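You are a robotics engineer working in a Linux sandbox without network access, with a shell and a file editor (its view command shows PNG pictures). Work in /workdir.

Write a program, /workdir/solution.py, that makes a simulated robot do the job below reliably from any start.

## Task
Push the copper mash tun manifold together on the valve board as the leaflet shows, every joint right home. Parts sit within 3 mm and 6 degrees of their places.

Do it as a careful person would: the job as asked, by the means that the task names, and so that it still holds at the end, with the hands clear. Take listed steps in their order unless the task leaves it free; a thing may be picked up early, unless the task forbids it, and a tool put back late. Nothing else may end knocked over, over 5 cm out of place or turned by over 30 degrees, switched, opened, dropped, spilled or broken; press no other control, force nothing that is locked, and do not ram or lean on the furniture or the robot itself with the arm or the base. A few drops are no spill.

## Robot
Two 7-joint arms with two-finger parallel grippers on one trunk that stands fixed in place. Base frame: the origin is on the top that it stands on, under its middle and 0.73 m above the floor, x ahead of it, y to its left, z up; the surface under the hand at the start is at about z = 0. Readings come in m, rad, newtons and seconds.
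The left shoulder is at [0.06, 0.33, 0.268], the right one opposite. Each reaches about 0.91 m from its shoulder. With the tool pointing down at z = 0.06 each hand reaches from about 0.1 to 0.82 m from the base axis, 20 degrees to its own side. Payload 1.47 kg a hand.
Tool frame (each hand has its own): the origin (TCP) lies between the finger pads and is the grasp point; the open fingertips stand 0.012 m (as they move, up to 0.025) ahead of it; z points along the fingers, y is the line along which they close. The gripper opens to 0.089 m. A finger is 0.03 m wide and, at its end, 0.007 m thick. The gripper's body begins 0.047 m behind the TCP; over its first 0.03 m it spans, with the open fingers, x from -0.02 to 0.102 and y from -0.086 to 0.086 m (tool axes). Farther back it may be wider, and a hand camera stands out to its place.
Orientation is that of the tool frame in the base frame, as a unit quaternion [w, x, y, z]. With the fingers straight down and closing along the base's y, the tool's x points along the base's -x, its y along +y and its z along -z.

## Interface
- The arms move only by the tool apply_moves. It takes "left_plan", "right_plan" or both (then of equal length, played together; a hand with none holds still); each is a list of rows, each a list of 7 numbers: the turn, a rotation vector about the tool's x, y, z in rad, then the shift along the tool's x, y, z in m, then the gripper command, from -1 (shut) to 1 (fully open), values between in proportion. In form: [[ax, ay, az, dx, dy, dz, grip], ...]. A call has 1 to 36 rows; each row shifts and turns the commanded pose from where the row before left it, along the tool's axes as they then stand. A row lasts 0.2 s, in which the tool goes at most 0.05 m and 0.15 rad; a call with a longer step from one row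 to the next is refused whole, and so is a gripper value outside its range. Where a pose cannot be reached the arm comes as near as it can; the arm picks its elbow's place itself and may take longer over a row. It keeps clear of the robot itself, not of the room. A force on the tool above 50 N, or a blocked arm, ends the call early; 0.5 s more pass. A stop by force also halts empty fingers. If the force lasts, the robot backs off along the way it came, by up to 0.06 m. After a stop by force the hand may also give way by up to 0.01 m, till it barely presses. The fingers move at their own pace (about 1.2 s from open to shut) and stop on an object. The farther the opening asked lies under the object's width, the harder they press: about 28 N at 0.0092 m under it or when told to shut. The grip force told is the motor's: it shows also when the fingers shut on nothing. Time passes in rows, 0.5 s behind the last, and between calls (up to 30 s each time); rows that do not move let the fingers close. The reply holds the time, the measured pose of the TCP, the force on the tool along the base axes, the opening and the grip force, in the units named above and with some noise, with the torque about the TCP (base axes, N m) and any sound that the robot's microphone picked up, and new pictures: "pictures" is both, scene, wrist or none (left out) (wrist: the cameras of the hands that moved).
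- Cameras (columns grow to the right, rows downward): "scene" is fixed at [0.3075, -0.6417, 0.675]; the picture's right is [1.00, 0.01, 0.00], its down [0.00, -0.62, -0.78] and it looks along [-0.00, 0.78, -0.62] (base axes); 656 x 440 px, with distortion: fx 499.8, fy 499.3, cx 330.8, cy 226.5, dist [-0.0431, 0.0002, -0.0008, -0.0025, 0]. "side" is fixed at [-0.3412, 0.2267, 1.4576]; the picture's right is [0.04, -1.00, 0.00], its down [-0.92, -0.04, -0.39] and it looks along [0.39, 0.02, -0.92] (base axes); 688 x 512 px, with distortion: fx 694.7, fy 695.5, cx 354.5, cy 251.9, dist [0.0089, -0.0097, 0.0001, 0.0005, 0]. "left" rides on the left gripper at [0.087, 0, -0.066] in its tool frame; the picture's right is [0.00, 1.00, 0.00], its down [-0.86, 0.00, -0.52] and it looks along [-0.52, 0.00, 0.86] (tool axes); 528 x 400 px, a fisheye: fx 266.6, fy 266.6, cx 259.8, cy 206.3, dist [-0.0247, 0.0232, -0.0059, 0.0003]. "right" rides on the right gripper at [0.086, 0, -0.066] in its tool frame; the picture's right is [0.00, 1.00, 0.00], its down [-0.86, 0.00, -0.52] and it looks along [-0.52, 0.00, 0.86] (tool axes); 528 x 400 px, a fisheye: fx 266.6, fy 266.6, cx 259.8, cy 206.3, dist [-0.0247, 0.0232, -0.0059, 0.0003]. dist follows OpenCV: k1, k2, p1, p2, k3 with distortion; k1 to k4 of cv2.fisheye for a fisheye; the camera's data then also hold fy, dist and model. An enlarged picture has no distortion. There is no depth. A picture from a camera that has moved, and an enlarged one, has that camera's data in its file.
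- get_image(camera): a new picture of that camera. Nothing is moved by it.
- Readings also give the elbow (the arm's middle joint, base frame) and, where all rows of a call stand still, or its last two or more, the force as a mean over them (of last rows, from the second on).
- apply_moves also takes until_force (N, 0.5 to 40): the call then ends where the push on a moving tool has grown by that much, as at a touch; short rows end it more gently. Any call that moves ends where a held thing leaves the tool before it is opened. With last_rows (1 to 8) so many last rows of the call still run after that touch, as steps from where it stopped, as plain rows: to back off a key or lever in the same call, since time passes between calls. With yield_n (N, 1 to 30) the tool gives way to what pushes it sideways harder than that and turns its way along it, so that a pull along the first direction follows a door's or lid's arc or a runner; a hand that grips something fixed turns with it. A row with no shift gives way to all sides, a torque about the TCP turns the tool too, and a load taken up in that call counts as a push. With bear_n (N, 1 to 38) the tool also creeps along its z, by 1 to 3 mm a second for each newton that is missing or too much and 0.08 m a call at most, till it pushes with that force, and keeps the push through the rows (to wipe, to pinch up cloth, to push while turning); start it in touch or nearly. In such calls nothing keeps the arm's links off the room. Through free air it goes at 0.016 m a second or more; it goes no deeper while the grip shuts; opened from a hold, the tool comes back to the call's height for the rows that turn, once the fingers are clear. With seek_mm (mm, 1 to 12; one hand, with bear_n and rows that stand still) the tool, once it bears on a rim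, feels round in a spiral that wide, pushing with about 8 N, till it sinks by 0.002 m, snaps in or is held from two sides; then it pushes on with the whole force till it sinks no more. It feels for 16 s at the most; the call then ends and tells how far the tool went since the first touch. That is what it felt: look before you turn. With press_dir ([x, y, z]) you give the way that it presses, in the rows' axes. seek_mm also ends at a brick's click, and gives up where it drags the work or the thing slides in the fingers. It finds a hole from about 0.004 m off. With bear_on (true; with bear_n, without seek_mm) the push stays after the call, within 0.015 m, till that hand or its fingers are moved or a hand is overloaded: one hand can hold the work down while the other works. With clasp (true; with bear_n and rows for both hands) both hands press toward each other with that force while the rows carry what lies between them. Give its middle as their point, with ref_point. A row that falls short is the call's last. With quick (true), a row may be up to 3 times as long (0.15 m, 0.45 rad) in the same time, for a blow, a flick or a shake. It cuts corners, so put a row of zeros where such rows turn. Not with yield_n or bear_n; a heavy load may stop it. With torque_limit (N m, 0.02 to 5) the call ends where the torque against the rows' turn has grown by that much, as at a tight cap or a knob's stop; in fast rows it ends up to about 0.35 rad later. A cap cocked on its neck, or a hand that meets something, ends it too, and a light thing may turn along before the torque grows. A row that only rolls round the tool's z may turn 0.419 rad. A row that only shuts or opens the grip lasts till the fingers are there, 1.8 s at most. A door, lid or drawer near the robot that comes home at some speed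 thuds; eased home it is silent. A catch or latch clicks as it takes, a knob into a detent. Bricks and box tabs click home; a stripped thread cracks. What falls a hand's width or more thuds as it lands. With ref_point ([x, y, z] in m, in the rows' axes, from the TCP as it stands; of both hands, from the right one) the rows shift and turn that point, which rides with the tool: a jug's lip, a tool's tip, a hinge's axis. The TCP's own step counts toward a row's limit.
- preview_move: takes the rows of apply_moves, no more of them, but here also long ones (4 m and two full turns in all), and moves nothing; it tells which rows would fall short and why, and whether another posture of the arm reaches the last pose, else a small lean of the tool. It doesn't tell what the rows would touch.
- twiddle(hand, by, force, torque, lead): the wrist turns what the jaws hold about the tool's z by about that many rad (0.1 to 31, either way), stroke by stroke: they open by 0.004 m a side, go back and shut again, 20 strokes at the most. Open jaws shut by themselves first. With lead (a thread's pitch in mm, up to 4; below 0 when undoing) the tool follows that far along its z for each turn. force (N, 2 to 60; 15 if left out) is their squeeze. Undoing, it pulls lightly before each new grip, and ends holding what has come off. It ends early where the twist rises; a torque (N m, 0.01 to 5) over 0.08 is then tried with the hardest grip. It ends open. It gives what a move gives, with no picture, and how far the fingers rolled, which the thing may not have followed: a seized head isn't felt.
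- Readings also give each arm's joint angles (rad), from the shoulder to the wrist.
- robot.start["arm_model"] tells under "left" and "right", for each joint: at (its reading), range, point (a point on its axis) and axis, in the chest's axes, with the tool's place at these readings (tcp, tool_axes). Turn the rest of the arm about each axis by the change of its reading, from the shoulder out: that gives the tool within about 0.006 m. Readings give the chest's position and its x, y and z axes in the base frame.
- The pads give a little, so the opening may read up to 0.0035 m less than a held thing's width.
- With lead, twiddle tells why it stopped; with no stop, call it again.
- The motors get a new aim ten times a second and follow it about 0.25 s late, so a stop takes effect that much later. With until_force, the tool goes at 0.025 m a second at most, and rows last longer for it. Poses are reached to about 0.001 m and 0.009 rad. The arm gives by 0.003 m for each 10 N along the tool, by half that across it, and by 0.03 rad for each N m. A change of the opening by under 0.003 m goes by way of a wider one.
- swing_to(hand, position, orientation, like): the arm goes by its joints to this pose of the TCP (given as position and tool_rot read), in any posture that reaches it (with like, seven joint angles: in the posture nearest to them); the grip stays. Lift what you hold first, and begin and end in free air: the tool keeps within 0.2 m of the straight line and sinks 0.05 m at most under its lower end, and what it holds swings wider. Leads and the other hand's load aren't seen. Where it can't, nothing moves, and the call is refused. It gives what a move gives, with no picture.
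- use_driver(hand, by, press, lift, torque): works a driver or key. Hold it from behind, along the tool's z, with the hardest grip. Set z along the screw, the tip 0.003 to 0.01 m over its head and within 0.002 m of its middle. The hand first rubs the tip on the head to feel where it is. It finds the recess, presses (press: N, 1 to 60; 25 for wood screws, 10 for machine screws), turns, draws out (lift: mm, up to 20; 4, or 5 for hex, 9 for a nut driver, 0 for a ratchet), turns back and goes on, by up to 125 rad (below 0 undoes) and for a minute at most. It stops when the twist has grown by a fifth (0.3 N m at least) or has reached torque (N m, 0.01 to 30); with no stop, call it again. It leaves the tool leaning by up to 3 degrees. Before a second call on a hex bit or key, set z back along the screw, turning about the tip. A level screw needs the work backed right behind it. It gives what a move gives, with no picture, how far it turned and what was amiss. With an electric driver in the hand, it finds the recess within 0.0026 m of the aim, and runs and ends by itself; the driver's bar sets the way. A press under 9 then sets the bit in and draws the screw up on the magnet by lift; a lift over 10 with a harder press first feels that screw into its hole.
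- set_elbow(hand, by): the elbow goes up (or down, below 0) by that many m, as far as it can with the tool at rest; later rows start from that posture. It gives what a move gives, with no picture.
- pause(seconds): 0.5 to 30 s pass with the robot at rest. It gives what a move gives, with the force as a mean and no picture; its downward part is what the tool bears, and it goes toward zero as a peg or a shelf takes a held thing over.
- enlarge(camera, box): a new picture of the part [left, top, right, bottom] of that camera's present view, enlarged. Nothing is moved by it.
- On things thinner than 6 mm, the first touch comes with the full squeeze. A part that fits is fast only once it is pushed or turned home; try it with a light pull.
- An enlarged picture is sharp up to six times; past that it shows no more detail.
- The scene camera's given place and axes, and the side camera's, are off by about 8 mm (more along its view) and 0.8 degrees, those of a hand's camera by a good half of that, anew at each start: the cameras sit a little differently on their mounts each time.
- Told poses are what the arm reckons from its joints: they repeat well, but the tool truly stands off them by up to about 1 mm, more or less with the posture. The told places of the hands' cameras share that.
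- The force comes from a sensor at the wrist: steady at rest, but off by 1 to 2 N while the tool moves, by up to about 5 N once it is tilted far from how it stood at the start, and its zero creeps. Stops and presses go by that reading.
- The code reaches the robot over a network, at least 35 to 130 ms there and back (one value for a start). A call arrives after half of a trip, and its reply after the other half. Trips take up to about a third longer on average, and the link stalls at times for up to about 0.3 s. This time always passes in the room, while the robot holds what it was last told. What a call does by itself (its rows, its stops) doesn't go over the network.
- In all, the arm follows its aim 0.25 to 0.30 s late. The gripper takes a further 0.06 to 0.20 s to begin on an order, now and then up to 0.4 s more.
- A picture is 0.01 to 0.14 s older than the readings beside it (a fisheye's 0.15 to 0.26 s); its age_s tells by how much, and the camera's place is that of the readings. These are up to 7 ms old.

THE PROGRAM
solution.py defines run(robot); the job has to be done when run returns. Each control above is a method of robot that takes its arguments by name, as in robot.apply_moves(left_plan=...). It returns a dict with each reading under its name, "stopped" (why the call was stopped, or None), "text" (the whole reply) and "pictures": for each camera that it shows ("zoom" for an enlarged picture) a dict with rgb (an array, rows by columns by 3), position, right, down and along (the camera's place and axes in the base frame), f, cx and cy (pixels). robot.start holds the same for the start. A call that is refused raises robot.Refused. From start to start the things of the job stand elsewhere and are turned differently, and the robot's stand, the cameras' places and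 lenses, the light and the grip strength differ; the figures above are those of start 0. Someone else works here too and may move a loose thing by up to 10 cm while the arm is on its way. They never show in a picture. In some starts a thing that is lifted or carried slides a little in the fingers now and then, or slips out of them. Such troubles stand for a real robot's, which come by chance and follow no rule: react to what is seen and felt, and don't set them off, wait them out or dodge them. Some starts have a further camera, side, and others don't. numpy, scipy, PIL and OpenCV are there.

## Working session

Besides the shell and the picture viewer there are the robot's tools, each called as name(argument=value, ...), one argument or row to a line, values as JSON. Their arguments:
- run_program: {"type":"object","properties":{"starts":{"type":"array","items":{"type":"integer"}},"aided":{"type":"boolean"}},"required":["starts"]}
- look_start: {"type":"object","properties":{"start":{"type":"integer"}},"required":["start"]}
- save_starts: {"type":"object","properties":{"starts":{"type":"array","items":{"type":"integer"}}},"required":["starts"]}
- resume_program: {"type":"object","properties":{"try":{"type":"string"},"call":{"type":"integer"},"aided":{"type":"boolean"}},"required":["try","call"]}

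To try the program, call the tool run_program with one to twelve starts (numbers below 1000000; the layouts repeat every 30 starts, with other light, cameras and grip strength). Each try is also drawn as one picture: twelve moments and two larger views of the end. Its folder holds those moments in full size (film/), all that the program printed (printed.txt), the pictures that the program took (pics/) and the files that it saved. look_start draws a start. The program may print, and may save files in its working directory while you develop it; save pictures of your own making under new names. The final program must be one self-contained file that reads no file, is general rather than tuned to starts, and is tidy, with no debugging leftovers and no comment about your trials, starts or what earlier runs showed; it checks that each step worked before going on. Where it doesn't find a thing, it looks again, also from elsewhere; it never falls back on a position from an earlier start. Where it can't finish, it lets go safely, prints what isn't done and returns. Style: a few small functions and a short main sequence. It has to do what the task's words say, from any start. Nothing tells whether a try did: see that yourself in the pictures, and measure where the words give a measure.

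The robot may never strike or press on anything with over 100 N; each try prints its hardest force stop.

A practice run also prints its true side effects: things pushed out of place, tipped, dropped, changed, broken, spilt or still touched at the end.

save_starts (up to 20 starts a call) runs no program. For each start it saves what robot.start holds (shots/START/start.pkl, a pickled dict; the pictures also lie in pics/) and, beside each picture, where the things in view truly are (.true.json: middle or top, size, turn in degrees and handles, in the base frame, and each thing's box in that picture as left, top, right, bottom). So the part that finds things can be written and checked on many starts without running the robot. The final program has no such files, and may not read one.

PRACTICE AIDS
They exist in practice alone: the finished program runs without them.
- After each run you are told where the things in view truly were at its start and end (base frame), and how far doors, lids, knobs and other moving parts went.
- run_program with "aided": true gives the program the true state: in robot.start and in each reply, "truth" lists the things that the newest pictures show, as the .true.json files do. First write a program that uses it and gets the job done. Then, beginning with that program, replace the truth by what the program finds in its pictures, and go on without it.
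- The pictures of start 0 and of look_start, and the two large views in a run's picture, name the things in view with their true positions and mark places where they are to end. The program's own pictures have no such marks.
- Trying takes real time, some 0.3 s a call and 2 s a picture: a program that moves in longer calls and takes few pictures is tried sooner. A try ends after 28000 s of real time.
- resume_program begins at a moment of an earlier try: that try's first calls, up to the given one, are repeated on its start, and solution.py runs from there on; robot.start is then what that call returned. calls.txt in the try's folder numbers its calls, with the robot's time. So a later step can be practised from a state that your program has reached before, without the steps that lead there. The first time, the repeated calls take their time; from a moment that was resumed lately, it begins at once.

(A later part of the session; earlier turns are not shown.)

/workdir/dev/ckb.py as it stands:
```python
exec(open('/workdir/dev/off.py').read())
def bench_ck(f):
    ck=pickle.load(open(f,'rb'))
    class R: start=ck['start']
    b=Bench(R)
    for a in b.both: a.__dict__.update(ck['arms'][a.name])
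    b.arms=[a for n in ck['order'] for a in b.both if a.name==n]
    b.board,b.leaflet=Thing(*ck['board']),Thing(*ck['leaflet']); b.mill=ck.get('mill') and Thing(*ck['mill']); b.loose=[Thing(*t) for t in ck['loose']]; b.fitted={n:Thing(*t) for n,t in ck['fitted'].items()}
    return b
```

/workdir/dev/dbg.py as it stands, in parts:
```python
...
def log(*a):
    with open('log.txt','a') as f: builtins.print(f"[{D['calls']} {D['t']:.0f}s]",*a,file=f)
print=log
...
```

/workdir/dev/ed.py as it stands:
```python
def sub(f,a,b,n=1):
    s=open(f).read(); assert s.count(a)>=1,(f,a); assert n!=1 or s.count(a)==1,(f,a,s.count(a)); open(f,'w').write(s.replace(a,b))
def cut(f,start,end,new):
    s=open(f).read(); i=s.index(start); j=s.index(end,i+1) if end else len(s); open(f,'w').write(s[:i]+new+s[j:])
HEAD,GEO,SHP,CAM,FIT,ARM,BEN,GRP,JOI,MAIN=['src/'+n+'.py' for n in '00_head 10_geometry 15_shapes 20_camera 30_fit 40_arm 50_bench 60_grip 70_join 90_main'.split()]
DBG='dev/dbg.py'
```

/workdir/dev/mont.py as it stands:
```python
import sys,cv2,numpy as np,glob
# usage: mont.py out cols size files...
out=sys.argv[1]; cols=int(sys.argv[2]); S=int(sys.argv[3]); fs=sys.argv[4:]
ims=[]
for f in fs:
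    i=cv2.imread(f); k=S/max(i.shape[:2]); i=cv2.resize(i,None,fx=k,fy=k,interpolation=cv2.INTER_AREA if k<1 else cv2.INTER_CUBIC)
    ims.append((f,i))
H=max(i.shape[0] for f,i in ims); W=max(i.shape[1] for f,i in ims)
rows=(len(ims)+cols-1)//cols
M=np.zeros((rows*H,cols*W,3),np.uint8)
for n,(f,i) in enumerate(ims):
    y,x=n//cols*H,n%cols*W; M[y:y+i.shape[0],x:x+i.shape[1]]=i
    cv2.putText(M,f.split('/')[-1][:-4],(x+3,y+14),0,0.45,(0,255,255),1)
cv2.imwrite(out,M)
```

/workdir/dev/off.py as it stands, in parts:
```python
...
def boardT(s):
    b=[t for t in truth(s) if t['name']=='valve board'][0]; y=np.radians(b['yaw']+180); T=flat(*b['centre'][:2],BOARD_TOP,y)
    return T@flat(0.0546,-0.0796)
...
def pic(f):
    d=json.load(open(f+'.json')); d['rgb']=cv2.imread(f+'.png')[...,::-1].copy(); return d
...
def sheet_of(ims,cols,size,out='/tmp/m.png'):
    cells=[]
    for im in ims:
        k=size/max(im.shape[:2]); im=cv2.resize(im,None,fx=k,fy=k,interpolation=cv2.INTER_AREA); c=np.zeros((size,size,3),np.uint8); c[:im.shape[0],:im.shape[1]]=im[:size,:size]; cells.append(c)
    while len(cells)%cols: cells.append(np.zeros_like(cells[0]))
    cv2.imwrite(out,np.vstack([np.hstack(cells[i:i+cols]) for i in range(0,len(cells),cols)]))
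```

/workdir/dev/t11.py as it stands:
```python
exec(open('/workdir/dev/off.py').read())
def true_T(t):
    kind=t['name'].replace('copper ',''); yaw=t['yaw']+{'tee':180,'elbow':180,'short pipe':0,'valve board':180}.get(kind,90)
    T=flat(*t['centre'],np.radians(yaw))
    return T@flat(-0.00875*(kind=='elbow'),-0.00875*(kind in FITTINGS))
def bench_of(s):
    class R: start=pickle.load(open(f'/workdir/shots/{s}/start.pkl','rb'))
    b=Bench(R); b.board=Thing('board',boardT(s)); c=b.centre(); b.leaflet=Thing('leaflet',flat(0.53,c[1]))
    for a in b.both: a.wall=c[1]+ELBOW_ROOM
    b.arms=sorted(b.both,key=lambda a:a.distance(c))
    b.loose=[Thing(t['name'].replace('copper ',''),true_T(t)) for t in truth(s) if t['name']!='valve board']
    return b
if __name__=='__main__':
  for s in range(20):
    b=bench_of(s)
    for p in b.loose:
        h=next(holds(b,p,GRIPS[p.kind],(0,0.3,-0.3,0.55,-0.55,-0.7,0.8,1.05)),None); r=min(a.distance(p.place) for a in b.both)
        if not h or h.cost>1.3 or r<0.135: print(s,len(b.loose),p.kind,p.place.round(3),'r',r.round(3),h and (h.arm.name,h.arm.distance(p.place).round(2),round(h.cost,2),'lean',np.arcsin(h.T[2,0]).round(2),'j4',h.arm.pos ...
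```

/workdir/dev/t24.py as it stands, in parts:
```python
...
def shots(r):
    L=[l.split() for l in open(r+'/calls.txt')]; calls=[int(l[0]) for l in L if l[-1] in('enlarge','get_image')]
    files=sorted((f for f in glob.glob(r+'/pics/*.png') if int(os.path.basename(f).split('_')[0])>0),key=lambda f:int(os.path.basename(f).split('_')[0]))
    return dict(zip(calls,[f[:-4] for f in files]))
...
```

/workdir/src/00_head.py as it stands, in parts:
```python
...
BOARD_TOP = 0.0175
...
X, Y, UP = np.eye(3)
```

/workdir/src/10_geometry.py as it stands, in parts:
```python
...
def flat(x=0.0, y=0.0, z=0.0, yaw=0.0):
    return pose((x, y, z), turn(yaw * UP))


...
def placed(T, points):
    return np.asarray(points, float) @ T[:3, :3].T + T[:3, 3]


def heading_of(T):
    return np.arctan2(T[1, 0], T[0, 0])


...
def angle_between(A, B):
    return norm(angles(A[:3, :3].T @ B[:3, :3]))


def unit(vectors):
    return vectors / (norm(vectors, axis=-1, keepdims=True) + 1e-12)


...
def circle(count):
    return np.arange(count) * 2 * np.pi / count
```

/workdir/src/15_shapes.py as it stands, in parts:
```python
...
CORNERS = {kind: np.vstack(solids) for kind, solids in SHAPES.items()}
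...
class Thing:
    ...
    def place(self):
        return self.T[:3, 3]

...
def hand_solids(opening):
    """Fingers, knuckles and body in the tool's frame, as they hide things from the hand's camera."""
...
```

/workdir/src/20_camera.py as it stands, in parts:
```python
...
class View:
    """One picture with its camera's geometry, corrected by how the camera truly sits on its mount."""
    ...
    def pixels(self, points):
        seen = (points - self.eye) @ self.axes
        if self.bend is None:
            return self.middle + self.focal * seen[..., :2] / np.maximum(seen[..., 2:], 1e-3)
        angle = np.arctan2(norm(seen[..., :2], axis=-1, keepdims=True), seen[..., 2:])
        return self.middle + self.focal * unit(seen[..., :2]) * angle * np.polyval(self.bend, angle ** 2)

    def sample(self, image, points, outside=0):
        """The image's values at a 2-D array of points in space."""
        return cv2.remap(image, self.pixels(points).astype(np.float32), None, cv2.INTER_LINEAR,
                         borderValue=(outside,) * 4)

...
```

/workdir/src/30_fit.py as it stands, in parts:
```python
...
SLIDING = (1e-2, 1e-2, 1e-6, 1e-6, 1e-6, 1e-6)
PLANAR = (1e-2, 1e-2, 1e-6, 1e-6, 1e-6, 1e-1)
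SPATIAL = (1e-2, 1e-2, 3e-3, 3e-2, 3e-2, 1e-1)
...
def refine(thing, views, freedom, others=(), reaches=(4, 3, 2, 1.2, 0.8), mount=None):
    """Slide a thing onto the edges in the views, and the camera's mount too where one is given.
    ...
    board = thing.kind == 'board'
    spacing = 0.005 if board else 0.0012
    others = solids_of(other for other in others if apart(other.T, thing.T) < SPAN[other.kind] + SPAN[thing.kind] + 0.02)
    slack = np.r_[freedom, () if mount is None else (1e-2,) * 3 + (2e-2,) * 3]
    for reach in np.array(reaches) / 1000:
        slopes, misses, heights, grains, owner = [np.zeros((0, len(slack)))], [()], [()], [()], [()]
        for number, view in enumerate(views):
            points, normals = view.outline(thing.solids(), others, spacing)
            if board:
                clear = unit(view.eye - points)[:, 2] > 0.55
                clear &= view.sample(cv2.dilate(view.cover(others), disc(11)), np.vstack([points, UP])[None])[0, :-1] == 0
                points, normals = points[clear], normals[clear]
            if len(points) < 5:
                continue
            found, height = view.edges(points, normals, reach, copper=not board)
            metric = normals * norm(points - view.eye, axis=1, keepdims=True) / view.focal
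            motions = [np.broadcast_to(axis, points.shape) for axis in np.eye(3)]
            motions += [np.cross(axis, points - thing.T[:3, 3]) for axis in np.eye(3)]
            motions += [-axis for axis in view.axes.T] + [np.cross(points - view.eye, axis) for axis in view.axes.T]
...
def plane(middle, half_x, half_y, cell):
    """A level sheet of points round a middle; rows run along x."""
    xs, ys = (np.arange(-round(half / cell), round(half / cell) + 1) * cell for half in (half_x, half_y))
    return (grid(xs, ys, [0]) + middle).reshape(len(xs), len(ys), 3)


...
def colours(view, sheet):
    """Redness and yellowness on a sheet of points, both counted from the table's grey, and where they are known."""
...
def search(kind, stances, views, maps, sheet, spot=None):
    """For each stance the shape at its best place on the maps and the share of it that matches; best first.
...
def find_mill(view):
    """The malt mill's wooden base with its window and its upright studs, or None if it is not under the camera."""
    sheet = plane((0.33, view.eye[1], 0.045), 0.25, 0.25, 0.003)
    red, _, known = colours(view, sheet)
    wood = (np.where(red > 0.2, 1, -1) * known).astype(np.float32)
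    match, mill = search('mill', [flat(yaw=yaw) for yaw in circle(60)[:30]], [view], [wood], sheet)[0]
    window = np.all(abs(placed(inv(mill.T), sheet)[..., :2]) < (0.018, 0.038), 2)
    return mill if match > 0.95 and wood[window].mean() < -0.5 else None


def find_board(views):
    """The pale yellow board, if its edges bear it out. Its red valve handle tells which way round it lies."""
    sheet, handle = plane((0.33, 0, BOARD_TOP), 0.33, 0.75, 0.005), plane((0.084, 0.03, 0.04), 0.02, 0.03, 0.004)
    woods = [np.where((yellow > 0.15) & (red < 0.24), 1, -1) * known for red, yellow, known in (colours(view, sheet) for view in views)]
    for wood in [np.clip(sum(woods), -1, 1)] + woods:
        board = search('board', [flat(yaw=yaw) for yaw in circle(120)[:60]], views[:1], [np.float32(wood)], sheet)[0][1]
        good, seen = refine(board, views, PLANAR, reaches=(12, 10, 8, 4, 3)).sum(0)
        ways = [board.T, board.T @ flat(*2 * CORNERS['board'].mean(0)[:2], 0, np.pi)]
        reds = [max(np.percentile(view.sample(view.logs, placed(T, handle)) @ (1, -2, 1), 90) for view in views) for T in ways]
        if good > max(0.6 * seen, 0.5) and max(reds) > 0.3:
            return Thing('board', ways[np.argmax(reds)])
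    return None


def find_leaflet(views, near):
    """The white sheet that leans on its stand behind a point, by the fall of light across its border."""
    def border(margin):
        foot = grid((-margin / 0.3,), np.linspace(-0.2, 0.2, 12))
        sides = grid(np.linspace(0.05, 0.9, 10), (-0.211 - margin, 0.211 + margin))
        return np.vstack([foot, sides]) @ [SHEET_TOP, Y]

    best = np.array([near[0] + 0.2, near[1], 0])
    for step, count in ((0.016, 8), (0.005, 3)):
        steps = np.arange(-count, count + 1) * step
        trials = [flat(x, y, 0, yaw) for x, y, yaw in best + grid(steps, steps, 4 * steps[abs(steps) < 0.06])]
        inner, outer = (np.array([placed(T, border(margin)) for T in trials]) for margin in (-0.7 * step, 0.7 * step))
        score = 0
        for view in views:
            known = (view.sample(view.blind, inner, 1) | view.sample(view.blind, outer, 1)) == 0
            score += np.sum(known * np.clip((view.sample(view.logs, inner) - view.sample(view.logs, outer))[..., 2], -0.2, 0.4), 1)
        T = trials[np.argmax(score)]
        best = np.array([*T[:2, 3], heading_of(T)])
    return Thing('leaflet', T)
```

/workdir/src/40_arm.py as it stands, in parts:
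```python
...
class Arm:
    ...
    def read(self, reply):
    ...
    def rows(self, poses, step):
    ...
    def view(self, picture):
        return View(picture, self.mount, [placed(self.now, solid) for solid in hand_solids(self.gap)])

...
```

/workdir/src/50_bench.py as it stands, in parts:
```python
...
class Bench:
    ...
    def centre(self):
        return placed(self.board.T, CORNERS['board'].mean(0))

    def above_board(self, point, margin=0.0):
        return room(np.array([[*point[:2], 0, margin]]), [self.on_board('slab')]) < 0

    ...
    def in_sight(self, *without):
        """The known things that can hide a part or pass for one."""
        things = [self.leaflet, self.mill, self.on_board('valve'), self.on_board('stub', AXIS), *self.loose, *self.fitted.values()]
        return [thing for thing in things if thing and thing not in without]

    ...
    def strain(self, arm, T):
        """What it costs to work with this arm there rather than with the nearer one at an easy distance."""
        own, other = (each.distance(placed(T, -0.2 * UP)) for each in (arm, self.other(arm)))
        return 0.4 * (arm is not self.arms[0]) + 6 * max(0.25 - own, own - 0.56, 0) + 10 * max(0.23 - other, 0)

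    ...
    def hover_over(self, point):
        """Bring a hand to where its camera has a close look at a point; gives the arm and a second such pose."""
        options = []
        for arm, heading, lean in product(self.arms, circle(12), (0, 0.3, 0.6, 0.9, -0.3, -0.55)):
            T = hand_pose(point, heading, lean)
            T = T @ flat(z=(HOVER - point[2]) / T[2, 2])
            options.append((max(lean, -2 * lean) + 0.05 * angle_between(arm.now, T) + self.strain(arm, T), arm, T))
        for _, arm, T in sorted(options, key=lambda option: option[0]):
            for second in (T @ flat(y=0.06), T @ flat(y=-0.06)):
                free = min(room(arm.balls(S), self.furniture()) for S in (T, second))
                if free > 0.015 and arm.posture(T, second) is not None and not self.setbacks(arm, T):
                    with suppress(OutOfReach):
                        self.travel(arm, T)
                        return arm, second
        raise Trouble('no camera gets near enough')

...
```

```bash
cd /workdir && python3 - <<'E'
exec(open('dev/ed.py').read())
sub(FIT,'''            if board:
                clear = unit(view.eye - points)[:, 2] > 0.55
''','''            if board:           # only steeply seen edges count, and none whose side face shows
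                clear = unit(view.eye - points)[:, 2] > 0.55
                clear &= np.sum((view.pixels(points - BOARD_TOP * UP) - view.pixels(points)) * normals, 1) < 1
''')
E
cat > dev/t36.py <<'E'
exec(open('/workdir/dev/t24.py').read().split("if __name__")[0])
exec(open('/workdir/dev/ckb.py').read().split('\n',1)[1])
from multiprocessing import Pool
def one(r):
    S=shots(r); cks=sorted(int(f.split('/')[-1][:-4]) for f in glob.glob(r+'/ck/*.pkl')); rows=[]; ref=None; B_={}
    for c in sorted(S):
        if c<=cks[0] or 'zoom' in S[c] or 'scene' in S[c]: continue
        k=max(k for k in cks if k<c)
        if k not in B_: B_[k]=bench_ck(f'{r}/ck/{k}.pkl')
        b=B_[k]; arm=b.both['right' in S[c]]
        p=pic(S[c]); v=View(p,arm.mount); now=v.told@inv(arm.lens); v=View(p,arm.mount,[placed(now,s) for s in hand_solids(0.04)])
        if v.eye[2]>0.3: continue
        if ref is None: ref=b.board.T
        B=Thing('board',ref@flat(0.002,0.002)); g,n=refine(B,[v],PLANAR,b.in_sight(),(8,6,4,3,2,1.5,1.2))[0]
        d=inv(ref)@B.T; near=np.clip(placed(inv(ref),now[:3,3]),(-0.225,0,0),(0,0.159,0))
        rows.append([c,'right' in S[c],b.above_board(v.eye),g,n,*((placed(d,near)-near)[:2]*1e3),np.degrees(heading_of(d)),np.degrees(heading_of(inv(ref)@now)),*placed(inv(ref),v.eye)[:2]])
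    return np.array(rows)
if __name__=='__main__':
    R=Pool(8).map(one,sys.argv[1:]); pickle.dump(dict(zip(sys.argv[1:],R)),open('/tmp/t36.pkl','wb'))
    for r,A in zip(sys.argv[1:],R):
        for h in (0,1):
          for ins in (1,0):
            a=A[(A[:,1]==h)&(A[:,2]==ins)]
            if len(a): print(r[-7:],'LR'[h],'inside' if ins else 'outside',len(a),'min share',(a[:,3]/a[:,4]).min().round(2),'min seen',a[:,4].min().round(2),'median',np.median(a[:,5:8],0).round(2),'sd',a[:,5:8].std(0).round(2),'range',a[:,5:7].min(0).round(1),a[:,5:7].max(0).round(1))
E
nproc; time python3 dev/t36.py runs/033_start{1,2,3,4,5,6,7,10,16}
```

```text
2
_start1 L inside 79 min share 0.87 min seen 0.24 median [0.4  0.61 0.32] sd [0.64 0.55 0.06] range [-0.9 -0.3] [2.2 1.9]
_start1 L outside 61 min share nan min seen 0.0 median [0.91 0.48 0.33] sd [0.6  0.68 0.23] range [-0.6 -1.5] [2.2 2. ]
_start1 R outside 2 min share 0.99 min seen 0.21 median [0.53 1.29 0.25] sd [0.72 0.16 0.05] range [-0.2  1.1] [1.2 1.4]
_start2 L inside 60 min share 0.95 min seen 0.22 median [0.06 0.51 0.13] sd [0.64 0.32 0.05] range [-0.6 -0.2] [3.4 1.4]
_start2 L outside 32 min share 0.85 min seen 0.08 median [0.31 0.42 0.11] sd [0.57 0.33 0.09] range [-0.  -0.6] [2.1 1.1]
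_start2 R outside 1 min share 0.99 min seen 0.18 median [0.26 1.84 0.12] sd [0. 0. 0.] range [0.3 1.8] [0.3 1.8]
_start3 L inside 59 min share 0.91 min seen 0.29 median [0.26 0.49 0.14] sd [0.39 0.42 0.05] range [-0.5 -0.8] [1.7 1.1]
_start3 L outside 16 min share 0.88 min seen 0.09 median [0.82 0.08 0.22] sd [0.59 0.64 0.15] range [ 0.2 -0.6] [2. 2.]
_start4 L inside 78 min share 0.95 min seen 0.22 median [0.24 0.23 0.09] sd [0.48 0.38 0.06] range [-0.7 -0.6] [1.7 1.6]
_start4 L outside 58 min share nan min seen 0.0 median [0.39 0.21 0.08] sd [0.74 1.02 0.14] range [-0.4 -1.3] [2.5 2.8]
_start5 L inside 46 min share 0.94 min seen 0.4 median [ 0.62 -0.04  0.14] sd [0.45 0.36 0.07] range [-0.5 -0.6] [2.2 0.9]
_start5 L outside 20 min share 0.81 min seen 0.09 median [0.87 0.11 0.15] sd [0.25 0.47 0.12] range [ 0.5 -0.8] [1.7 1.2]
_start6 L inside 2 min share 0.98 min seen 0.52 median [-0.28  0.15 -0.01] sd [0.14 0.01 0.  ] range [-0.4  0.1] [-0.1  0.2]
_start6 R inside 57 min share 0.92 min seen 0.2 median [-0.1  -0.08 -0.01] sd [0.77 0.27 0.06] range [-1.5 -0.8] [2.  0.4]
_start6 R outside 24 min share 0.85 min seen 0.09 median [-0.37 -0.85 -0.06] sd [0.32 0.82 0.09] range [-1.2 -1.2] [0.2 2. ]
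_start7 L inside 52 min share 0.96 min seen 0.35 median [-0.   -0.11  0.02] sd [0.56 0.25 0.07] range [-0.8 -0.6] [2.1 0.5]
_start7 L outside 19 min share 0.79 min seen 0.12 median [ 0.29  0.25 -0.01] sd [0.96 0.71 0.1 ] range [-0.6 -0.7] [2.2 2.1]
start10 L inside 67 min share 0.93 min seen 0.22 median [-0.18 -0.25 -0.  ] sd [0.43 0.32 0.06] range [-1.8 -0.7] [1.  0.9]
start10 L outside 44 min share nan min seen 0.0 median [-0.09 -0.16  0.01] sd [0.88 0.92 0.09] range [-0.5 -0.8] [2.2 2. ]
start16 L inside 45 min share 0.94 min seen 0.27 median [ 0.05 -0.13 -0.03] sd [0.54 0.3  0.05] range [-1.  -0.8] [2.1 0.5]
start16 L outside 37 min share nan min seen 0.0 median [ 0.19 -0.3  -0.02] sd [0.67 0.87 0.12] range [-0.3 -0.9] [2.1 2.1]/workdir/dev/t36.py:24: RuntimeWarning: invalid value encountered in divide
  if len(a): print(r[-7:],'LR'[h],'inside' if ins else 'outside',len(a),'min share',(a[:,3]/a[:,4]).min().round(2),'min seen',a[:,4].min().round(2),'median',np.median(a[:,5:8],0).round(2),'sd',a[:,5:8].std(0).round(2),'range',a[:,5:7].min(0).round(1),a[:,5:7].max(0).round(1))

real	0m36.692s
user	1m9.453s
sys	0m2.002s
```

```bash
cd /workdir && cat > dev/t37.py <<'E'
exec(open('/workdir/dev/t24.py').read().split("if __name__")[0])
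exec(open('/workdir/dev/ckb.py').read().split('\n',1)[1])
def hv(f,arm,m,gap=0.089):
    p=pic(f); v=View(p,m); now=v.told@inv(arm.lens); return View(p,m,[placed(now,s) for s in hand_solids(gap)]),now
for r in sys.argv[1:]:
    S=shots(r); cks=sorted(int(f.split('/')[-1][:-4]) for f in glob.glob(r+'/ck/*.pkl')); b=bench_ck(f'{r}/ck/{cks[0]}.pkl'); b.loose=[]; b.mill=None
    cal=[(int(m[1]),m[2]) for l in open(r+'/log.txt') if (m:=re.match(r'\[(\d+) .*calibrated (\w+)',l))]
    s=int(r.split('start')[1]); lo=0
    V=[hv(S[c],b.both['right' in S[c]],np.zeros(6))[0] for c in sorted(S)[:2]]; fb=find_board(V); print(r[-7:],'find_board',fb and ((fb.place-b.board.place)*1e3).round(1), refine(Thing('board',b.board.T),V,PLANAR,reaches=(12,10,8,4,3)).sum(0))
    old=b.board.T.copy(); b.board=fb
    for i,(hi,name) in enumerate(cal):
        arm=b.both[name=='right']; m=np.zeros(6)
        V=[hv(S[c],arm,m)[0] for c in sorted(S) if lo<c<=hi and name in S[c]]; V=[v for v in V if v.eye[2]<0.4]; lo=hi
        B,fr=(b.board,PLANAR) if i==0 else (Thing('board',b.board.T),SLIDING)
        q=refine(B,V,fr,b.in_sight(),(12,10,8,6,4,3,2,2,1.5,1.5),m)
        print('   ',name,len(V),'seen',q[:,1].round(2),'old',(arm.mount*1e3).round(1),'new',(m*1e3).round(1),'board-true',((B.place-boardT(s)[:3,3])*1e3).round(1)[:2],'old',((old[:3,3]-boardT(s)[:3,3])*1e3).round(1)[:2],'dyaw',np.degrees(heading_of(inv(old)@B.T)).round(2))
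E
python3 dev/t37.py runs/033_start{1,2,3,4,5,6,7,8,10,16}
```

```text
_start1 find_board [-0.9 -6.9 -0. ] [0.8025 1.225 ]
    left 8 seen [0.74 0.72 0.63 0.62 0.96 1.02 0.8  0.64] old [-2.7 -0.7  9.7 -8.4 -0.   7.2] new [-2.7 -0.7  9.7 -8.4 -0.   7.2] board-true [0.3 0.4] old [0.3 0.4] dyaw -0.0
    right 8 seen [0.34 0.54 0.56 0.42 1.02 0.75 1.03 1.02] old [ 0.2 -1.5 -4.9  2.5  3.6 -4.7] new [-0.  -1.5 -4.9  2.4  4.1 -4.5] board-true [-0.2 -0.2] old [0.3 0.4] dyaw -0.0
_start2 find_board [ 2.4  3.9 -0. ] [1.0913 1.225 ]
    left 8 seen [0.55 0.57 0.62 0.44 0.94 0.92 0.76 0.64] old [ 0.3 -3.1  2.3  5.7  3.1 -5.7] new [ 0.3 -3.1  2.3  5.7  3.1 -5.7] board-true [-1.3 -0.1] old [-1.3 -0.1] dyaw 0.0
    right 8 seen [0.3  0.5  0.26 0.29 1.04 0.74 0.84 1.02] old [-0.1  7.2 -1.1  1.5 -8.5 -0.9] new [ 0.   7.  -1.1  1.  -8.7 -0.9] board-true [-1.  -0.1] old [-1.3 -0.1] dyaw -0.0
_start3 find_board [ 1.3 13.3  0. ] [0.9865 1.155 ]
    left 8 seen [0.52 0.46 0.64 0.22 0.76 1.03 1.01 1.03] old [ -1.  -12.1   1.5   1.4  -1.6   7.1] new [ -1.  -12.2   1.5   1.3  -1.6   7.1] board-true [ 0.1 -1.6] old [ 0.1 -1.6] dyaw -0.0
    right 8 seen [0.23 0.46 0.48 0.64 1.02 0.75 1.02 1.02] old [-2.6  0.8 -2.4  4.9 -0.6 -6.9] new [-2.7  0.7 -2.4  4.5 -0.4 -6.9] board-true [ 0.  -1.9] old [ 0.1 -1.6] dyaw -0.0
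_start4 find_board [-0.7 -0.5 -0. ] [0.9884 1.165 ]
    left 8 seen [0.55 0.52 0.58 0.41 0.74 1.02 1.03 1.03] old [-1.3 -2.2  6.  -2.2  5.7  4.7] new [-1.3 -2.2  6.  -2.2  5.7  4.7] board-true [-0.4 -0.3] old [-0.4 -0.3] dyaw 0.0
    right 8 seen [0.22 0.38 0.54 0.64 1.02 0.76 1.02 1.02] old [ 0.2 -3.  -2.9  2.4 -1.5  4.7] new [ 0.3 -3.4 -3.   1.1 -1.8  4.5] board-true [-1.1  0.1] old [-0.4 -0.3] dyaw 0.0
_start5 find_board [ 1.2  3.  -0. ] [1.2028 1.225 ]
    left 8 seen [0.52 0.55 0.56 0.55 0.76 1.02 1.02 1.02] old [ 0.6 -6.3 -0.5 -5.3  2.  -1.4] new [ 0.6 -6.3 -0.5 -5.3  2.  -1.4] board-true [ 0.3 -0.5] old [ 0.3 -0.5] dyaw -0.0
    right 8 seen [0.32 0.68 0.5  0.5  1.03 0.75 1.04 1.02] old [ 1.7  0.2 -4.6 -5.2 -5.5  2.5] new [ 1.6  0.1 -4.6 -5.5 -5.4  2.6] board-true [ 0.5 -1.2] old [ 0.3 -0.5] dyaw -0.0
_start6 find_board [-7.5  7.9 -0. ] [1.0595 1.225 ]
    right 8 seen [0.76 0.72 0.66 0.7  1.06 1.01 1.16 0.58] old [ 8.9  1.6  5.4 -6.8 -0.8 -0.6] new [ 8.9  1.6  5.4 -6.8 -0.8 -0.6] board-true [0.5 0.5] old [0.5 0.5] dyaw -0.0
    left 8 seen [0.26 0.38 0.49 0.19 0.92 1.07 0.64 0.96] old [ 1.8 -1.8 -4.8 11.3  2.  -7. ] new [ 1.9 -2.  -4.8 10.7  1.7 -7.1] board-true [ 0.3 -0.1] old [0.5 0.5] dyaw -0.0
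_start7 find_board [-2.5  1.7 -0. ] [1.0077 1.16  ]
    left 8 seen [0.58 0.52 0.62 0.24 0.76 1.03 1.02 1.05] old [-1.5 -1.  -0.7  1.1 -4.   3.7] new [-1.6 -0.9 -0.6  1.4 -3.9  3.7] board-true [-0.3  1.2] old [-0.3  1.2] dyaw -0.0
    right 8 seen [0.2  0.58 0.44 0.6  1.03 0.73 1.02 1.02] old [-3.4  1.8 11.   4.2  5.  -0.5] new [-3.4  1.4 10.9  3.   4.7 -0.5] board-true [-0.6  0.2] old [-0.3  1.2] dyaw -0.0
_start8 find_board [ 1.7 -1.1 -0. ] [1.1602 1.225 ]
    right 8 seen [0.67 0.58 0.5  0.55 1.01 0.92 1.04 0.77] old [-3.4 -0.9 -3.4 -0.7  3.7 -4.3] new [-3.4 -0.9 -3.4 -0.7  3.7 -4.3] board-true [-0.8 -0.2] old [-0.8 -0.2] dyaw -0.0
    left 8 seen [0.61 0.54 0.5  0.3  0.88 1.04 0.77 0.96] old [-4.  -4.3  6.5  1.  -5.5 -0.9] new [-4.1 -4.5  6.5  0.4 -5.4 -0.9] board-true [-0.1  0.1] old [-0.8 -0.2] dyaw -0.0
start10 find_board [-1.1 -1.2 -0. ] [0.7786 1.17  ]
    left 8 seen [0.56 0.5  0.58 0.41 0.74 1.03 0.92 1.06] old [ 1.1  0.2  6.2 -1.2 -7.9 -0.9] new [ 1.1  0.2  6.2 -1.2 -7.9 -0.9] board-true [ 0.2 -0.7] old [ 0.2 -0.7] dyaw 0.0
    right 8 seen [0.2  0.64 0.49 0.65 1.02 0.76 1.02 1.02] old [-0.8  3.2 -6.8  7.4 -4.9 -3.1] new [-0.8  2.9 -6.8  6.6 -4.9 -3.1] board-true [ 0.3 -1.1] old [ 0.2 -0.7] dyaw 0.0
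start16 find_board [-0.5  2.   0. ] [1.1022 1.185 ]
    left 8 seen [0.52 0.48 0.62 0.53 0.75 1.02 1.03 1.03] old [ 2.2 -1.6  1.4  1.1 -7.3  4.5] new [ 2.2 -1.6  1.4  1.1 -7.3  4.5] board-true [0.4 0.8] old [0.4 0.8] dyaw -0.0
    right 8 seen [0.22 0.64 0.42 0.63 1.02 0.75 1.05 1.02] old [-0.4  3.4 -0.4  2.1  2.4  6.1] new [-0.2  2.9 -0.4  1.   1.8  5.8] board-true [-0.   1.2] old [0.4 0.8] dyaw -0.0
```

```bash
cd /workdir && python3 - <<'E'
exec(open('dev/ed.py').read())
cut(FIT,"    for wood in [np.clip(sum(woods), -1, 1)] + woods:","def find_leaflet","""    for wood, view in product([np.clip(sum(woods), -1, 1)] + woods, views):
        board = search('board', [flat(yaw=yaw) for yaw in circle(120)[:60]], [view], [np.float32(wood)], sheet)[0][1]
        good, seen = refine(board, [view], PLANAR, reaches=(12, 10, 8, 4, 3))[0]
        ways = [board.T, board.T @ flat(*2 * CORNERS['board'].mean(0)[:2], 0, np.pi)]
        reds = [max(np.percentile(each.sample(each.logs, placed(T, handle)) @ (1, -2, 1), 90) for each in views) for T in ways]
        if good > max(0.7 * seen, 0.5) and max(reds) > 0.3:
            return Thing('board', ways[np.argmax(reds)])
    return None


""")
sub(BEN,"""            options.append((max(lean, -2 * lean) + 0.05 * angle_between(arm.now, T) + self.strain(arm, T), arm, T))
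""","""            outside = self.above_board(point) and not self.above_board((T @ arm.lens)[:3, 3], -0.01)
            options.append((max(lean, -2 * lean) + 0.05 * angle_between(arm.now, T) + self.strain(arm, T) + 0.5 * outside, arm, T))
""")
E
cat > dev/t38.py <<'E'
exec(open('/workdir/dev/t37.py').read().split("for r in sys")[0])
for r in sys.argv[1:]:
    if not glob.glob(r+'/ck/*.pkl'): continue
    S=shots(r); cks=sorted(int(f.split('/')[-1][:-4]) for f in glob.glob(r+'/ck/*.pkl')); b=bench_ck(f'{r}/ck/{cks[0]}.pkl')
    V=[hv(S[c],b.both['right' in S[c]],np.zeros(6))[0] for c in sorted(S)[:2]]; t=time.time(); fb=find_board(V)
    print(r[-11:],f'{time.time()-t:.1f}s',b.centre()[1].round(2),fb and ((fb.place-b.board.place)*1e3).round(1),[refine(Thing('board',b.board.T),[v],PLANAR,reaches=(12,10,8,4,3))[0].round(2) for v in V])
E
python3 dev/t38.py runs/033_start* runs/030*;  grep -h -B1 -A1 REFUSED runs/033_start{5,10}/log.txt | cut -c1-250 | head -40
```

```text
/033_start1 1.9s 0.35 None [array([0.8 , 1.23]), array([0., 0.])]
033_start10 0.3s 0.04 [-5.6 -2.6  0. ] [array([0.6 , 0.78]), array([0.28, 0.38])]
033_start16 0.3s 0.16 [-0.4  2.2  0. ] [array([0.99, 1.02]), array([0.15, 0.16])]
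/033_start2 0.4s 0.35 [ 2.4  3.9 -0. ] [array([1.09, 1.23]), array([0., 0.])]
/033_start3 0.4s 0.05 [-0.7 13.   0. ] [array([0.72, 0.82]), array([0.35, 0.36])]
/033_start4 0.3s 0.04 [-0.3 -0.1  0. ] [array([0.62, 0.78]), array([0.38, 0.38])]
/033_start5 0.3s 0.25 [ 1.2  3.  -0. ] [array([1.2 , 1.23]), array([0., 0.])]
/033_start6 0.7s -0.26 [-7.5  7.9 -0. ] [array([0., 0.]), array([1.06, 1.23])]
/033_start7 0.4s 0.05 [-2.5  1.8 -0. ] [array([0.79, 0.8 ]), array([0.22, 0.37])]
/033_start8 0.6s -0.27 [ 1.7 -1.1 -0. ] [array([0., 0.]), array([1.16, 1.23])]
/030_start0 1.9s 0.25 None [array([0.75, 1.23]), array([0., 0.])]
/030_start9 0.3s 0.05 [ 1.1  5.9 -0. ] [array([0.75, 0.82]), array([0.35, 0.36])]
[182 242s]   plan 1.4s right cost 1.63 w 0.022 z [ 0.15  0.26 -0.96] lay z [ 0.    0.19 -0.98]
[184 249s]   REFUSED swing_to it found no way there; nothing moved
[186 251s]   REFUSED swing_to it found no way there; nothing moved
[186 251s] With 1 parts fitted: the right hand cannot get there.
--
[388 516s]   plan 1.4s right cost 1.61 w 0.022 z [ 0.14  0.26 -0.96] lay z [-0.   -0.23 -0.97]
[390 522s]   REFUSED swing_to it found no way there; nothing moved
[392 525s]   REFUSED swing_to it found no way there; nothing moved
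[392 525s] With 3 parts fitted: the right hand cannot get there.
--
[531 701s]   plan 1.5s right cost 1.62 w 0.022 z [ 0.15  0.26 -0.96] lay z [-0.   -0.23 -0.97]
[533 707s]   REFUSED swing_to it found no way there; nothing moved
[535 709s]   REFUSED swing_to it found no way there; nothing moved
[535 709s] With 5 parts fitted: the right hand cannot get there.
--
[545 725s]   plan 1.4s right cost 1.62 w 0.022 z [ 0.15  0.26 -0.96] lay z [ 0.    0.21 -0.98]
[547 732s]   REFUSED swing_to it found no way there; nothing moved
[549 734s]   REFUSED swing_to it found no way there; nothing moved
[549 734s] With 5 parts fitted: the right hand cannot get there.
--
[357 469s] JOINED 3 left 1 1.11 0:[1.3 -0.7]T[0.7 0.1] 2:[1.2 -0.7]T[1.7 -0.2] 3:[-0.3 -0.4]T[0.2 -0.6]
[358 469s]   REFUSED swing_to it found no way there; nothing moved
[360 476s]   REFUSED swing_to it found no way there; nothing moved
[361 476s]   REFUSED swing_to it found no way there; nothing moved
[363 478s]   REFUSED swing_to it found no way there; nothing moved
[364 478s]   REFUSED swing_to it found no way there; nothing moved
[366 480s]   REFUSED swing_to it found no way there; nothing moved
[372 488s]   recognise2 1.1s tee [ 0.0754 -0.1752  0.0131] yaw -22 tilt 1.3 q 0.91 | copper tee err [-0.2 -1.1 -0.8] dyaw -0.4 ttilt 0
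```

```bash
cd /workdir && python3 - <<'E'
exec(open('dev/ed.py').read())
sub(FIT,"""        good, seen = refine(board, [view], PLANAR, reaches=(12, 10, 8, 4, 3))[0]
""","""        refine(board, [view], PLANAR, reaches=(12, 10, 8, 6))
        good, seen = refine(Thing('board', board.T), [view], SPATIAL, reaches=(10, 8, 6, 4, 3))[0]      # the camera may sit askew
""")
E
sed -i 's/refine(Thing(.board.,b.board.T),\[v\],PLANAR/refine(Thing("board",b.board.T),[v],SPATIAL/' dev/t38.py; python3 dev/t38.py runs/033_start* runs/030* runs/02*_start*
```

```text
/033_start1 0.4s 0.35 [-2.4 -6.9  0. ] [array([1.21, 1.23]), array([0., 0.])]
033_start10 0.4s 0.04 [-3.7 -2.7  0. ] [array([0.77, 0.78]), array([0.38, 0.38])]
033_start16 0.3s 0.16 [-0.4  2.2  0. ] [array([1.01, 1.02]), array([0.15, 0.16])]
/033_start2 0.3s 0.35 [2.4 4.3 0. ] [array([1.21, 1.23]), array([0., 0.])]
/033_start3 0.3s 0.05 [-0.1 13.   0. ] [array([0.8 , 0.81]), array([0.36, 0.36])]
/033_start4 0.4s 0.04 [0.8 0.3 0. ] [array([0.77, 0.78]), array([0.38, 0.38])]
/033_start5 0.4s 0.25 [ 1.2  2.9 -0. ] [array([1.21, 1.23]), array([0., 0.])]
/033_start6 0.7s -0.26 [-8.2  7.1  0. ] [array([0., 0.]), array([1.21, 1.23])]
/033_start7 0.3s 0.05 [-2.5  1.8 -0. ] [array([0.79, 0.8 ]), array([0.34, 0.35])]
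/033_start8 0.5s -0.27 [ 1.7 -0.5 -0. ] [array([0., 0.]), array([1.22, 1.23])]
/030_start0 0.3s 0.25 [0.7 0.4 0. ] [array([1.21, 1.23]), array([0., 0.])]
/030_start9 0.3s 0.05 [ 0.8  5.8 -0. ] [array([0.81, 0.82]), array([0.35, 0.36])]
/024_start0 0.3s 0.25 [ 0.6  0.7 -0. ] [array([1.21, 1.23]), array([0., 0.])]
/024_start6 0.6s -0.26 [-8.2  7.2  0. ] [array([0., 0.]), array([1.21, 1.23])]
/024_start8 0.6s -0.27 [ 1.6 -1.  -0. ] [array([0., 0.]), array([1.22, 1.23])]
/024_start9 0.3s 0.05 [ 0.8  6.1 -0. ] [array([0.81, 0.82]), array([0.35, 0.36])]
/026_start0 0.3s 0.25 [0.3 0.5 0. ] [array([1.21, 1.23]), array([0., 0.])]
/026_start6 0.6s -0.26 [-8.4  7.3  0. ] [array([0., 0.]), array([1.21, 1.23])]
/026_start8 0.7s -0.27 [ 1.5 -0.9 -0. ] [array([0., 0.]), array([1.22, 1.23])]
/026_start9 0.3s 0.05 [ 0.8  5.7 -0. ] [array([0.82, 0.82]), array([0.36, 0.36])]
029_start39 0.3s 0.05 [-3.7  3.3 -0. ] [array([0.79, 0.8 ]), array([0.34, 0.36])]
```

```bash
cd /workdir && grep -h PREPARED runs/033_start*/log.txt runs/030*/log.txt; python3 dev/mont.py /tmp/m.png 4 460 runs/033_start4/pics/000_side.png $(python3 - <<'E'
exec(open('/workdir/dev/t24.py').read().split("if __name__")[0])
S=shots('runs/033_start4'); print(*[S[c]+'.png' for c in sorted(S) if 62<c<105 and 'zoom' not in S[c]])
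E
)
```

```text
[100 137s] PREPARED ['left', 'right'] 15 mill [ 0.011 -0.579  0.029]
[99 135s] PREPARED ['left', 'right'] 15 mill [ 0.01  -0.582  0.029]
[97 142s] PREPARED ['left', 'right'] 16 mill [ 0.01  -0.593  0.029]
[97 141s] PREPARED ['left', 'right'] 15 mill [ 0.008 -0.583  0.029]
[99 137s] PREPARED ['left', 'right'] 15 mill [ 0.009 -0.587  0.029]
[98 132s] PREPARED ['left', 'right'] 15 mill None
[97 129s] PREPARED ['left', 'right'] 15 mill [ 0.022 -0.59   0.029]
[95 133s] PREPARED ['right', 'left'] 15 mill [ 0.028 -0.569  0.029]
[97 133s] PREPARED ['left', 'right'] 15 mill [ 0.013 -0.586  0.029]
[100 130s] PREPARED ['right', 'left'] 15 mill [-0.    -0.568  0.029]
[97 120s] PREPARED ['left', 'right'] 15 mill [ 0.011 -0.579  0.029]
[99 139s] PREPARED ['left', 'right'] 15 mill [ 0.02  -0.591  0.029]
```

View /tmp/m.png

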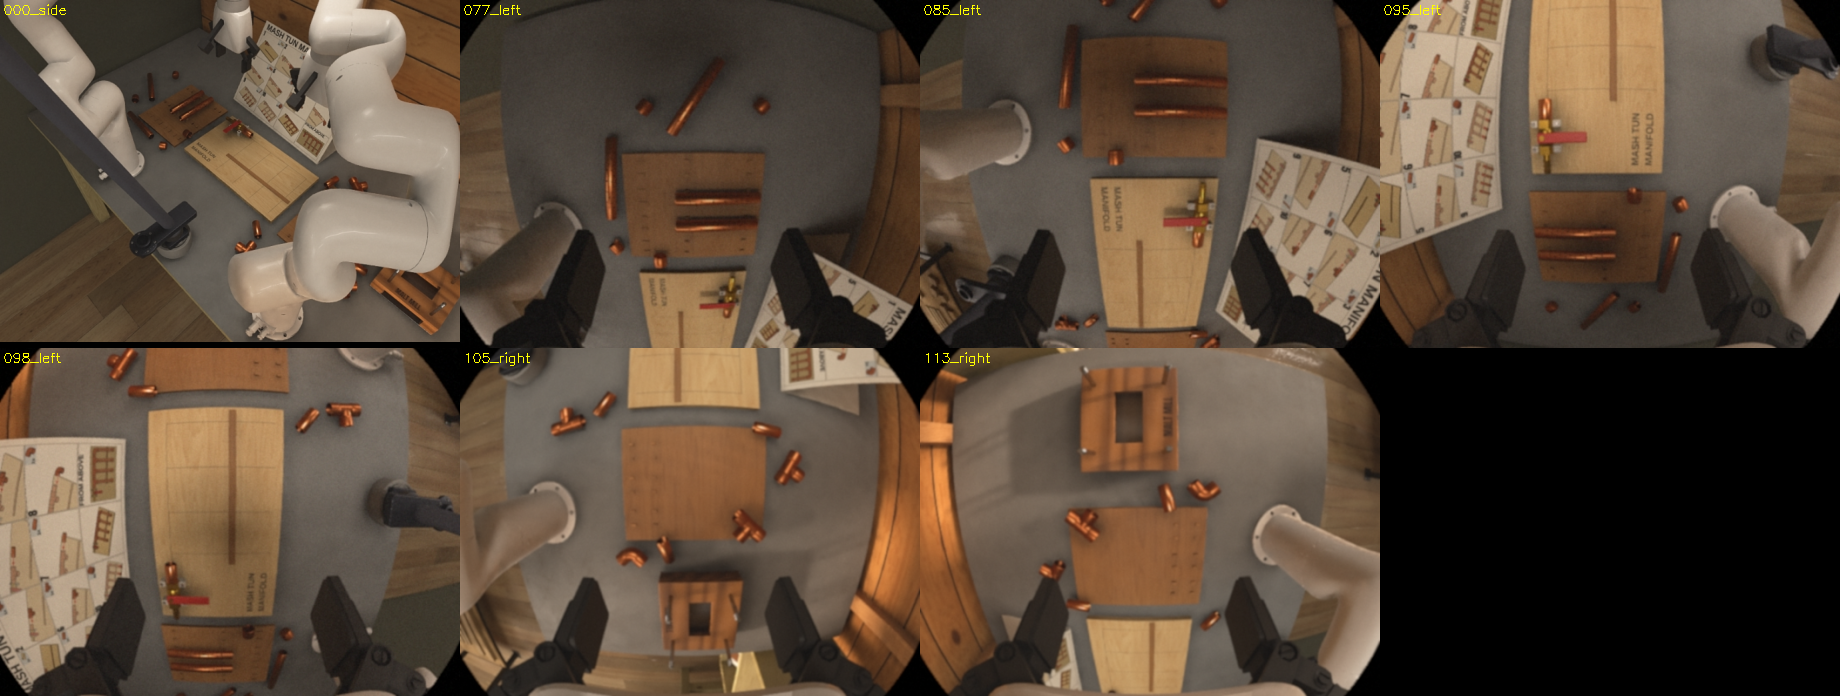

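```bash
cd /workdir && cat > dev/t39.py <<'E'
exec(open('/workdir/dev/t37.py').read().split("for r in sys")[0])
def scores(view):
    sheet = plane((0.33, view.eye[1], 0.045), 0.25, 0.25, 0.003)
    red, _, known = colours(view, sheet)
    wood = (np.where(red > 0.2, 1, -1) * known).astype(np.float32)
    match, mill = search('mill', [flat(yaw=yaw) for yaw in circle(60)[:30]], [view], [wood], sheet)[0]
    window = np.all(abs(placed(inv(mill.T), sheet)[..., :2]) < (0.018, 0.038), 2)
    return match, wood[window].mean(), mill, wood
ims=[]
for r in sys.argv[1:]:
    if not glob.glob(r+'/ck/*.pkl'): continue
    S=shots(r); cks=sorted(int(f.split('/')[-1][:-4]) for f in glob.glob(r+'/ck/*.pkl')); b=bench_ck(f'{r}/ck/{cks[0]}.pkl'); out=[]
    for c in [c for c in sorted(S) if 55<c<=cks[0] and 'zoom' not in S[c]][-6:]:
        arm=b.both['right' in S[c]]; v=hv(S[c],arm,arm.mount)[0]; m,w,mill,wood=scores(v); true=abs(mill.place[1]-b.centre()[1]+0.58)<0.04
        out.append(f"{'*' if true else ''}{m:.2f}/{w:.2f}")
        if true: ims.append(cv2.cvtColor(np.uint8(127+127*wood),cv2.COLOR_GRAY2BGR))
    print(r[-11:],*out)
sheet_of(ims,8,200)
E
python3 dev/t39.py runs/033_start* runs/030*
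```

```text
/033_start1 0.90/1.00 0.90/1.00 0.49/0.54 0.49/0.12 0.94/1.00 *1.10/-0.91
033_start10 0.95/1.00 0.94/1.00 0.96/1.00 0.37/0.00 0.93/1.00 *1.08/-0.91
033_start16 0.94/1.00 0.95/1.00 0.92/1.00 0.60/0.49 0.95/0.99 *1.12/-0.83
/033_start2 0.93/1.00 0.93/1.00 0.51/0.59 0.53/0.48 0.95/0.99 *1.07/-0.97
/033_start3 0.92/1.00 0.93/1.00 0.82/1.00 0.54/0.41 0.93/0.96 *1.08/-0.95
/033_start4 0.93/1.00 0.94/1.00 0.83/1.00 0.50/0.31 0.93/1.00 *1.07/0.07
/033_start5 0.94/1.00 0.95/1.00 0.54/0.64 0.57/0.58 0.95/1.00 *1.09/-1.00
/033_start6 *1.09/-0.86 0.95/1.00 0.50/0.42 0.48/0.46 0.90/0.99 0.86/0.87
/033_start7 0.94/1.00 0.94/1.00 0.88/1.00 0.50/0.25 0.95/0.99 *1.10/-0.95
/033_start8 *1.07/-0.92 0.95/1.00 0.58/0.89 0.49/0.16 0.95/1.00 0.95/0.89
/030_start0 0.95/0.88 0.95/0.99 0.52/0.39 0.49/0.41 0.93/1.00 *1.07/-1.00
/030_start9 0.92/1.00 0.93/1.00 0.88/1.00 0.57/0.81 0.92/1.00 *1.07/-0.98
```

View /tmp/m.png

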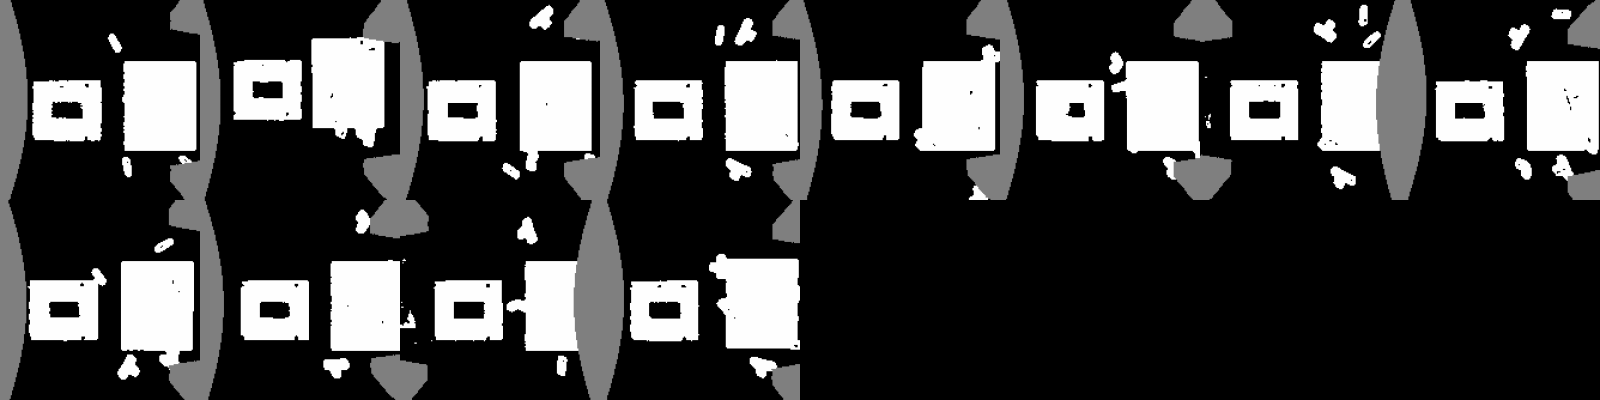

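```bash
cd /workdir && python3 - <<'E'
exec(open('dev/ed.py').read())
sub(FIT,"match > 0.95 and wood[window].mean() < -0.5","match > 1 and wood[window].mean() < 0.7")
E
cat dev/t13.py; (time python3 dev/t13.py 0 1 2 3 4 5 6 7 8 9 > /tmp/a.txt) 2>&1 | grep real & python3 dev/t13.py 10 11 12 13 14 15 16 17 18 19 > /tmp/b.txt; wait; cat /tmp/a.txt /tmp/b.txt | cut -c1-260
```

```text
exec(open('/workdir/dev/t11.py').read().split("if __name__")[0])
for s in map(int,sys.argv[1:]) if sys.argv[1:] else range(20):
    b=bench_of(s); worst=0
    for n,step in enumerate(STEPS):
        p=min((p for p in b.loose if p.kind==step.kind),key=lambda p:norm(p.place-b.centre()))
        t=time.time(); w=plan_fetch(b,p,n); dt=time.time()-t; worst=max(worst,dt)
        if w:
            place=Thing(p.kind,w[1]@inv(w[0].T)@p.T); j=plan_join(b,place,n,p); loc=inv(b.board.T)@place.T
        if not w or not j or w[0].cost>1.3 or j.cost>1.7: print(s,n,p.kind,p.place.round(3),f'{dt:.1f}s',w and (w[0].arm.name,round(w[0].cost,2),w[0].width,loc[:2,3].round(3),round(heading_of(loc),1),j and (j.hold.arm.name,j.side,round(j.hold.cost,2),round(j.cost,2))))
        if not w: t=time.time(); v=plan_shove(b,p); print('   shove',round(time.time()-t,1),v and (v[0].name,(v[2]-v[1])[:3,3],v[1][:3,2],v[1][:3,3]))
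        b.loose.remove(p); b.fitted[n]=Thing(p.kind,b.board.T@step.seat)
    print('  ',s,'worst',round(worst,1),flush=True)
real	5m13.347s
   0 worst 2.1
   1 worst 2.0
   2 worst 2.9
3 1 short pipe [ 0.285 -0.156  0.011] 1.8s ('left', np.float64(1.39), 0.0456, array([-0.037,  0.062]), np.float64(-0.0), ('left', 1, np.float64(1.11), np.float64(1.11)))
   3 worst 2.3
   4 worst 2.0
   5 worst 2.2
6 3 short pipe [ 0.1   -0.44   0.011] 1.8s ('right', np.float64(1.42), 0.0456, array([0.08 , 0.115]), np.float64(0.0), ('right', 1, np.float64(1.11), np.float64(1.11)))
6 13 stop end [ 0.118 -0.03   0.014] 23.7s ('right', np.float64(0.27), 0.0266, array([0.115, 0.115]), np.float64(-1.6), ('left', 1, np.float64(0.87), np.float64(2.61)))
   6 worst 23.7
   7 worst 2.1
8 2 tee [ 0.06  -0.428  0.014] 1.2s ('right', np.float64(1.5), 0.0616, array([-0.075,  0.062]), np.float64(-0.0), ('right', -1, np.float64(0.96), np.float64(1.03)))
8 7 drilled pipe [ 0.368 -0.062  0.011] 1.1s None
   shove 16.1 ('right', array([ 0.096 , -0.0017,  0.    ]), array([-0.2876, -0.0681, -0.9553]), array([ 0.2752, -0.0597,  0.0383]))
8 8 drilled pipe [ 0.14  -0.014  0.011] 16.2s ('right', np.float64(0.23), 0.022, array([0.047, 0.155]), np.float64(-1.6), ('right', 1, np.float64(1.17), np.float64(1.97)))
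   8 worst 26.4
9 13 stop end [0.059 0.254 0.014] 2.4s ('left', np.float64(2.32), 0.0266, array([0.08 , 0.155]), np.float64(3.1), ('left', 1, np.float64(0.49), np.float64(0.65)))
   9 worst 2.4
   10 worst 2.2
11 13 stop end [0.101 0.422 0.014] 2.3s ('left', np.float64(1.99), 0.0266, array([-0.188,  0.155]), np.float64(3.1), ('left', 1, np.float64(0.47), np.float64(0.63)))
   11 worst 2.4
   12 worst 2.3
13 1 short pipe [ 0.154 -0.267  0.011] 1.6s ('right', np.float64(1.4), 0.0456, array([-0.037,  0.062]), np.float64(-0.0), ('right', 1, np.float64(1.11), np.float64(1.11)))
   13 worst 2.3
   14 worst 1.7
   15 worst 2.2
   16 worst 2.3
17 4 tee [ 0.144 -0.401  0.014] 1.0s ('right', np.float64(1.58), 0.0616, array([-0.15 ,  0.062]), np.float64(0.0), ('left', 1, np.float64(0.96), np.float64(0.96)))
   17 worst 1.9
   18 worst 2.5
   19 worst 2.4
```

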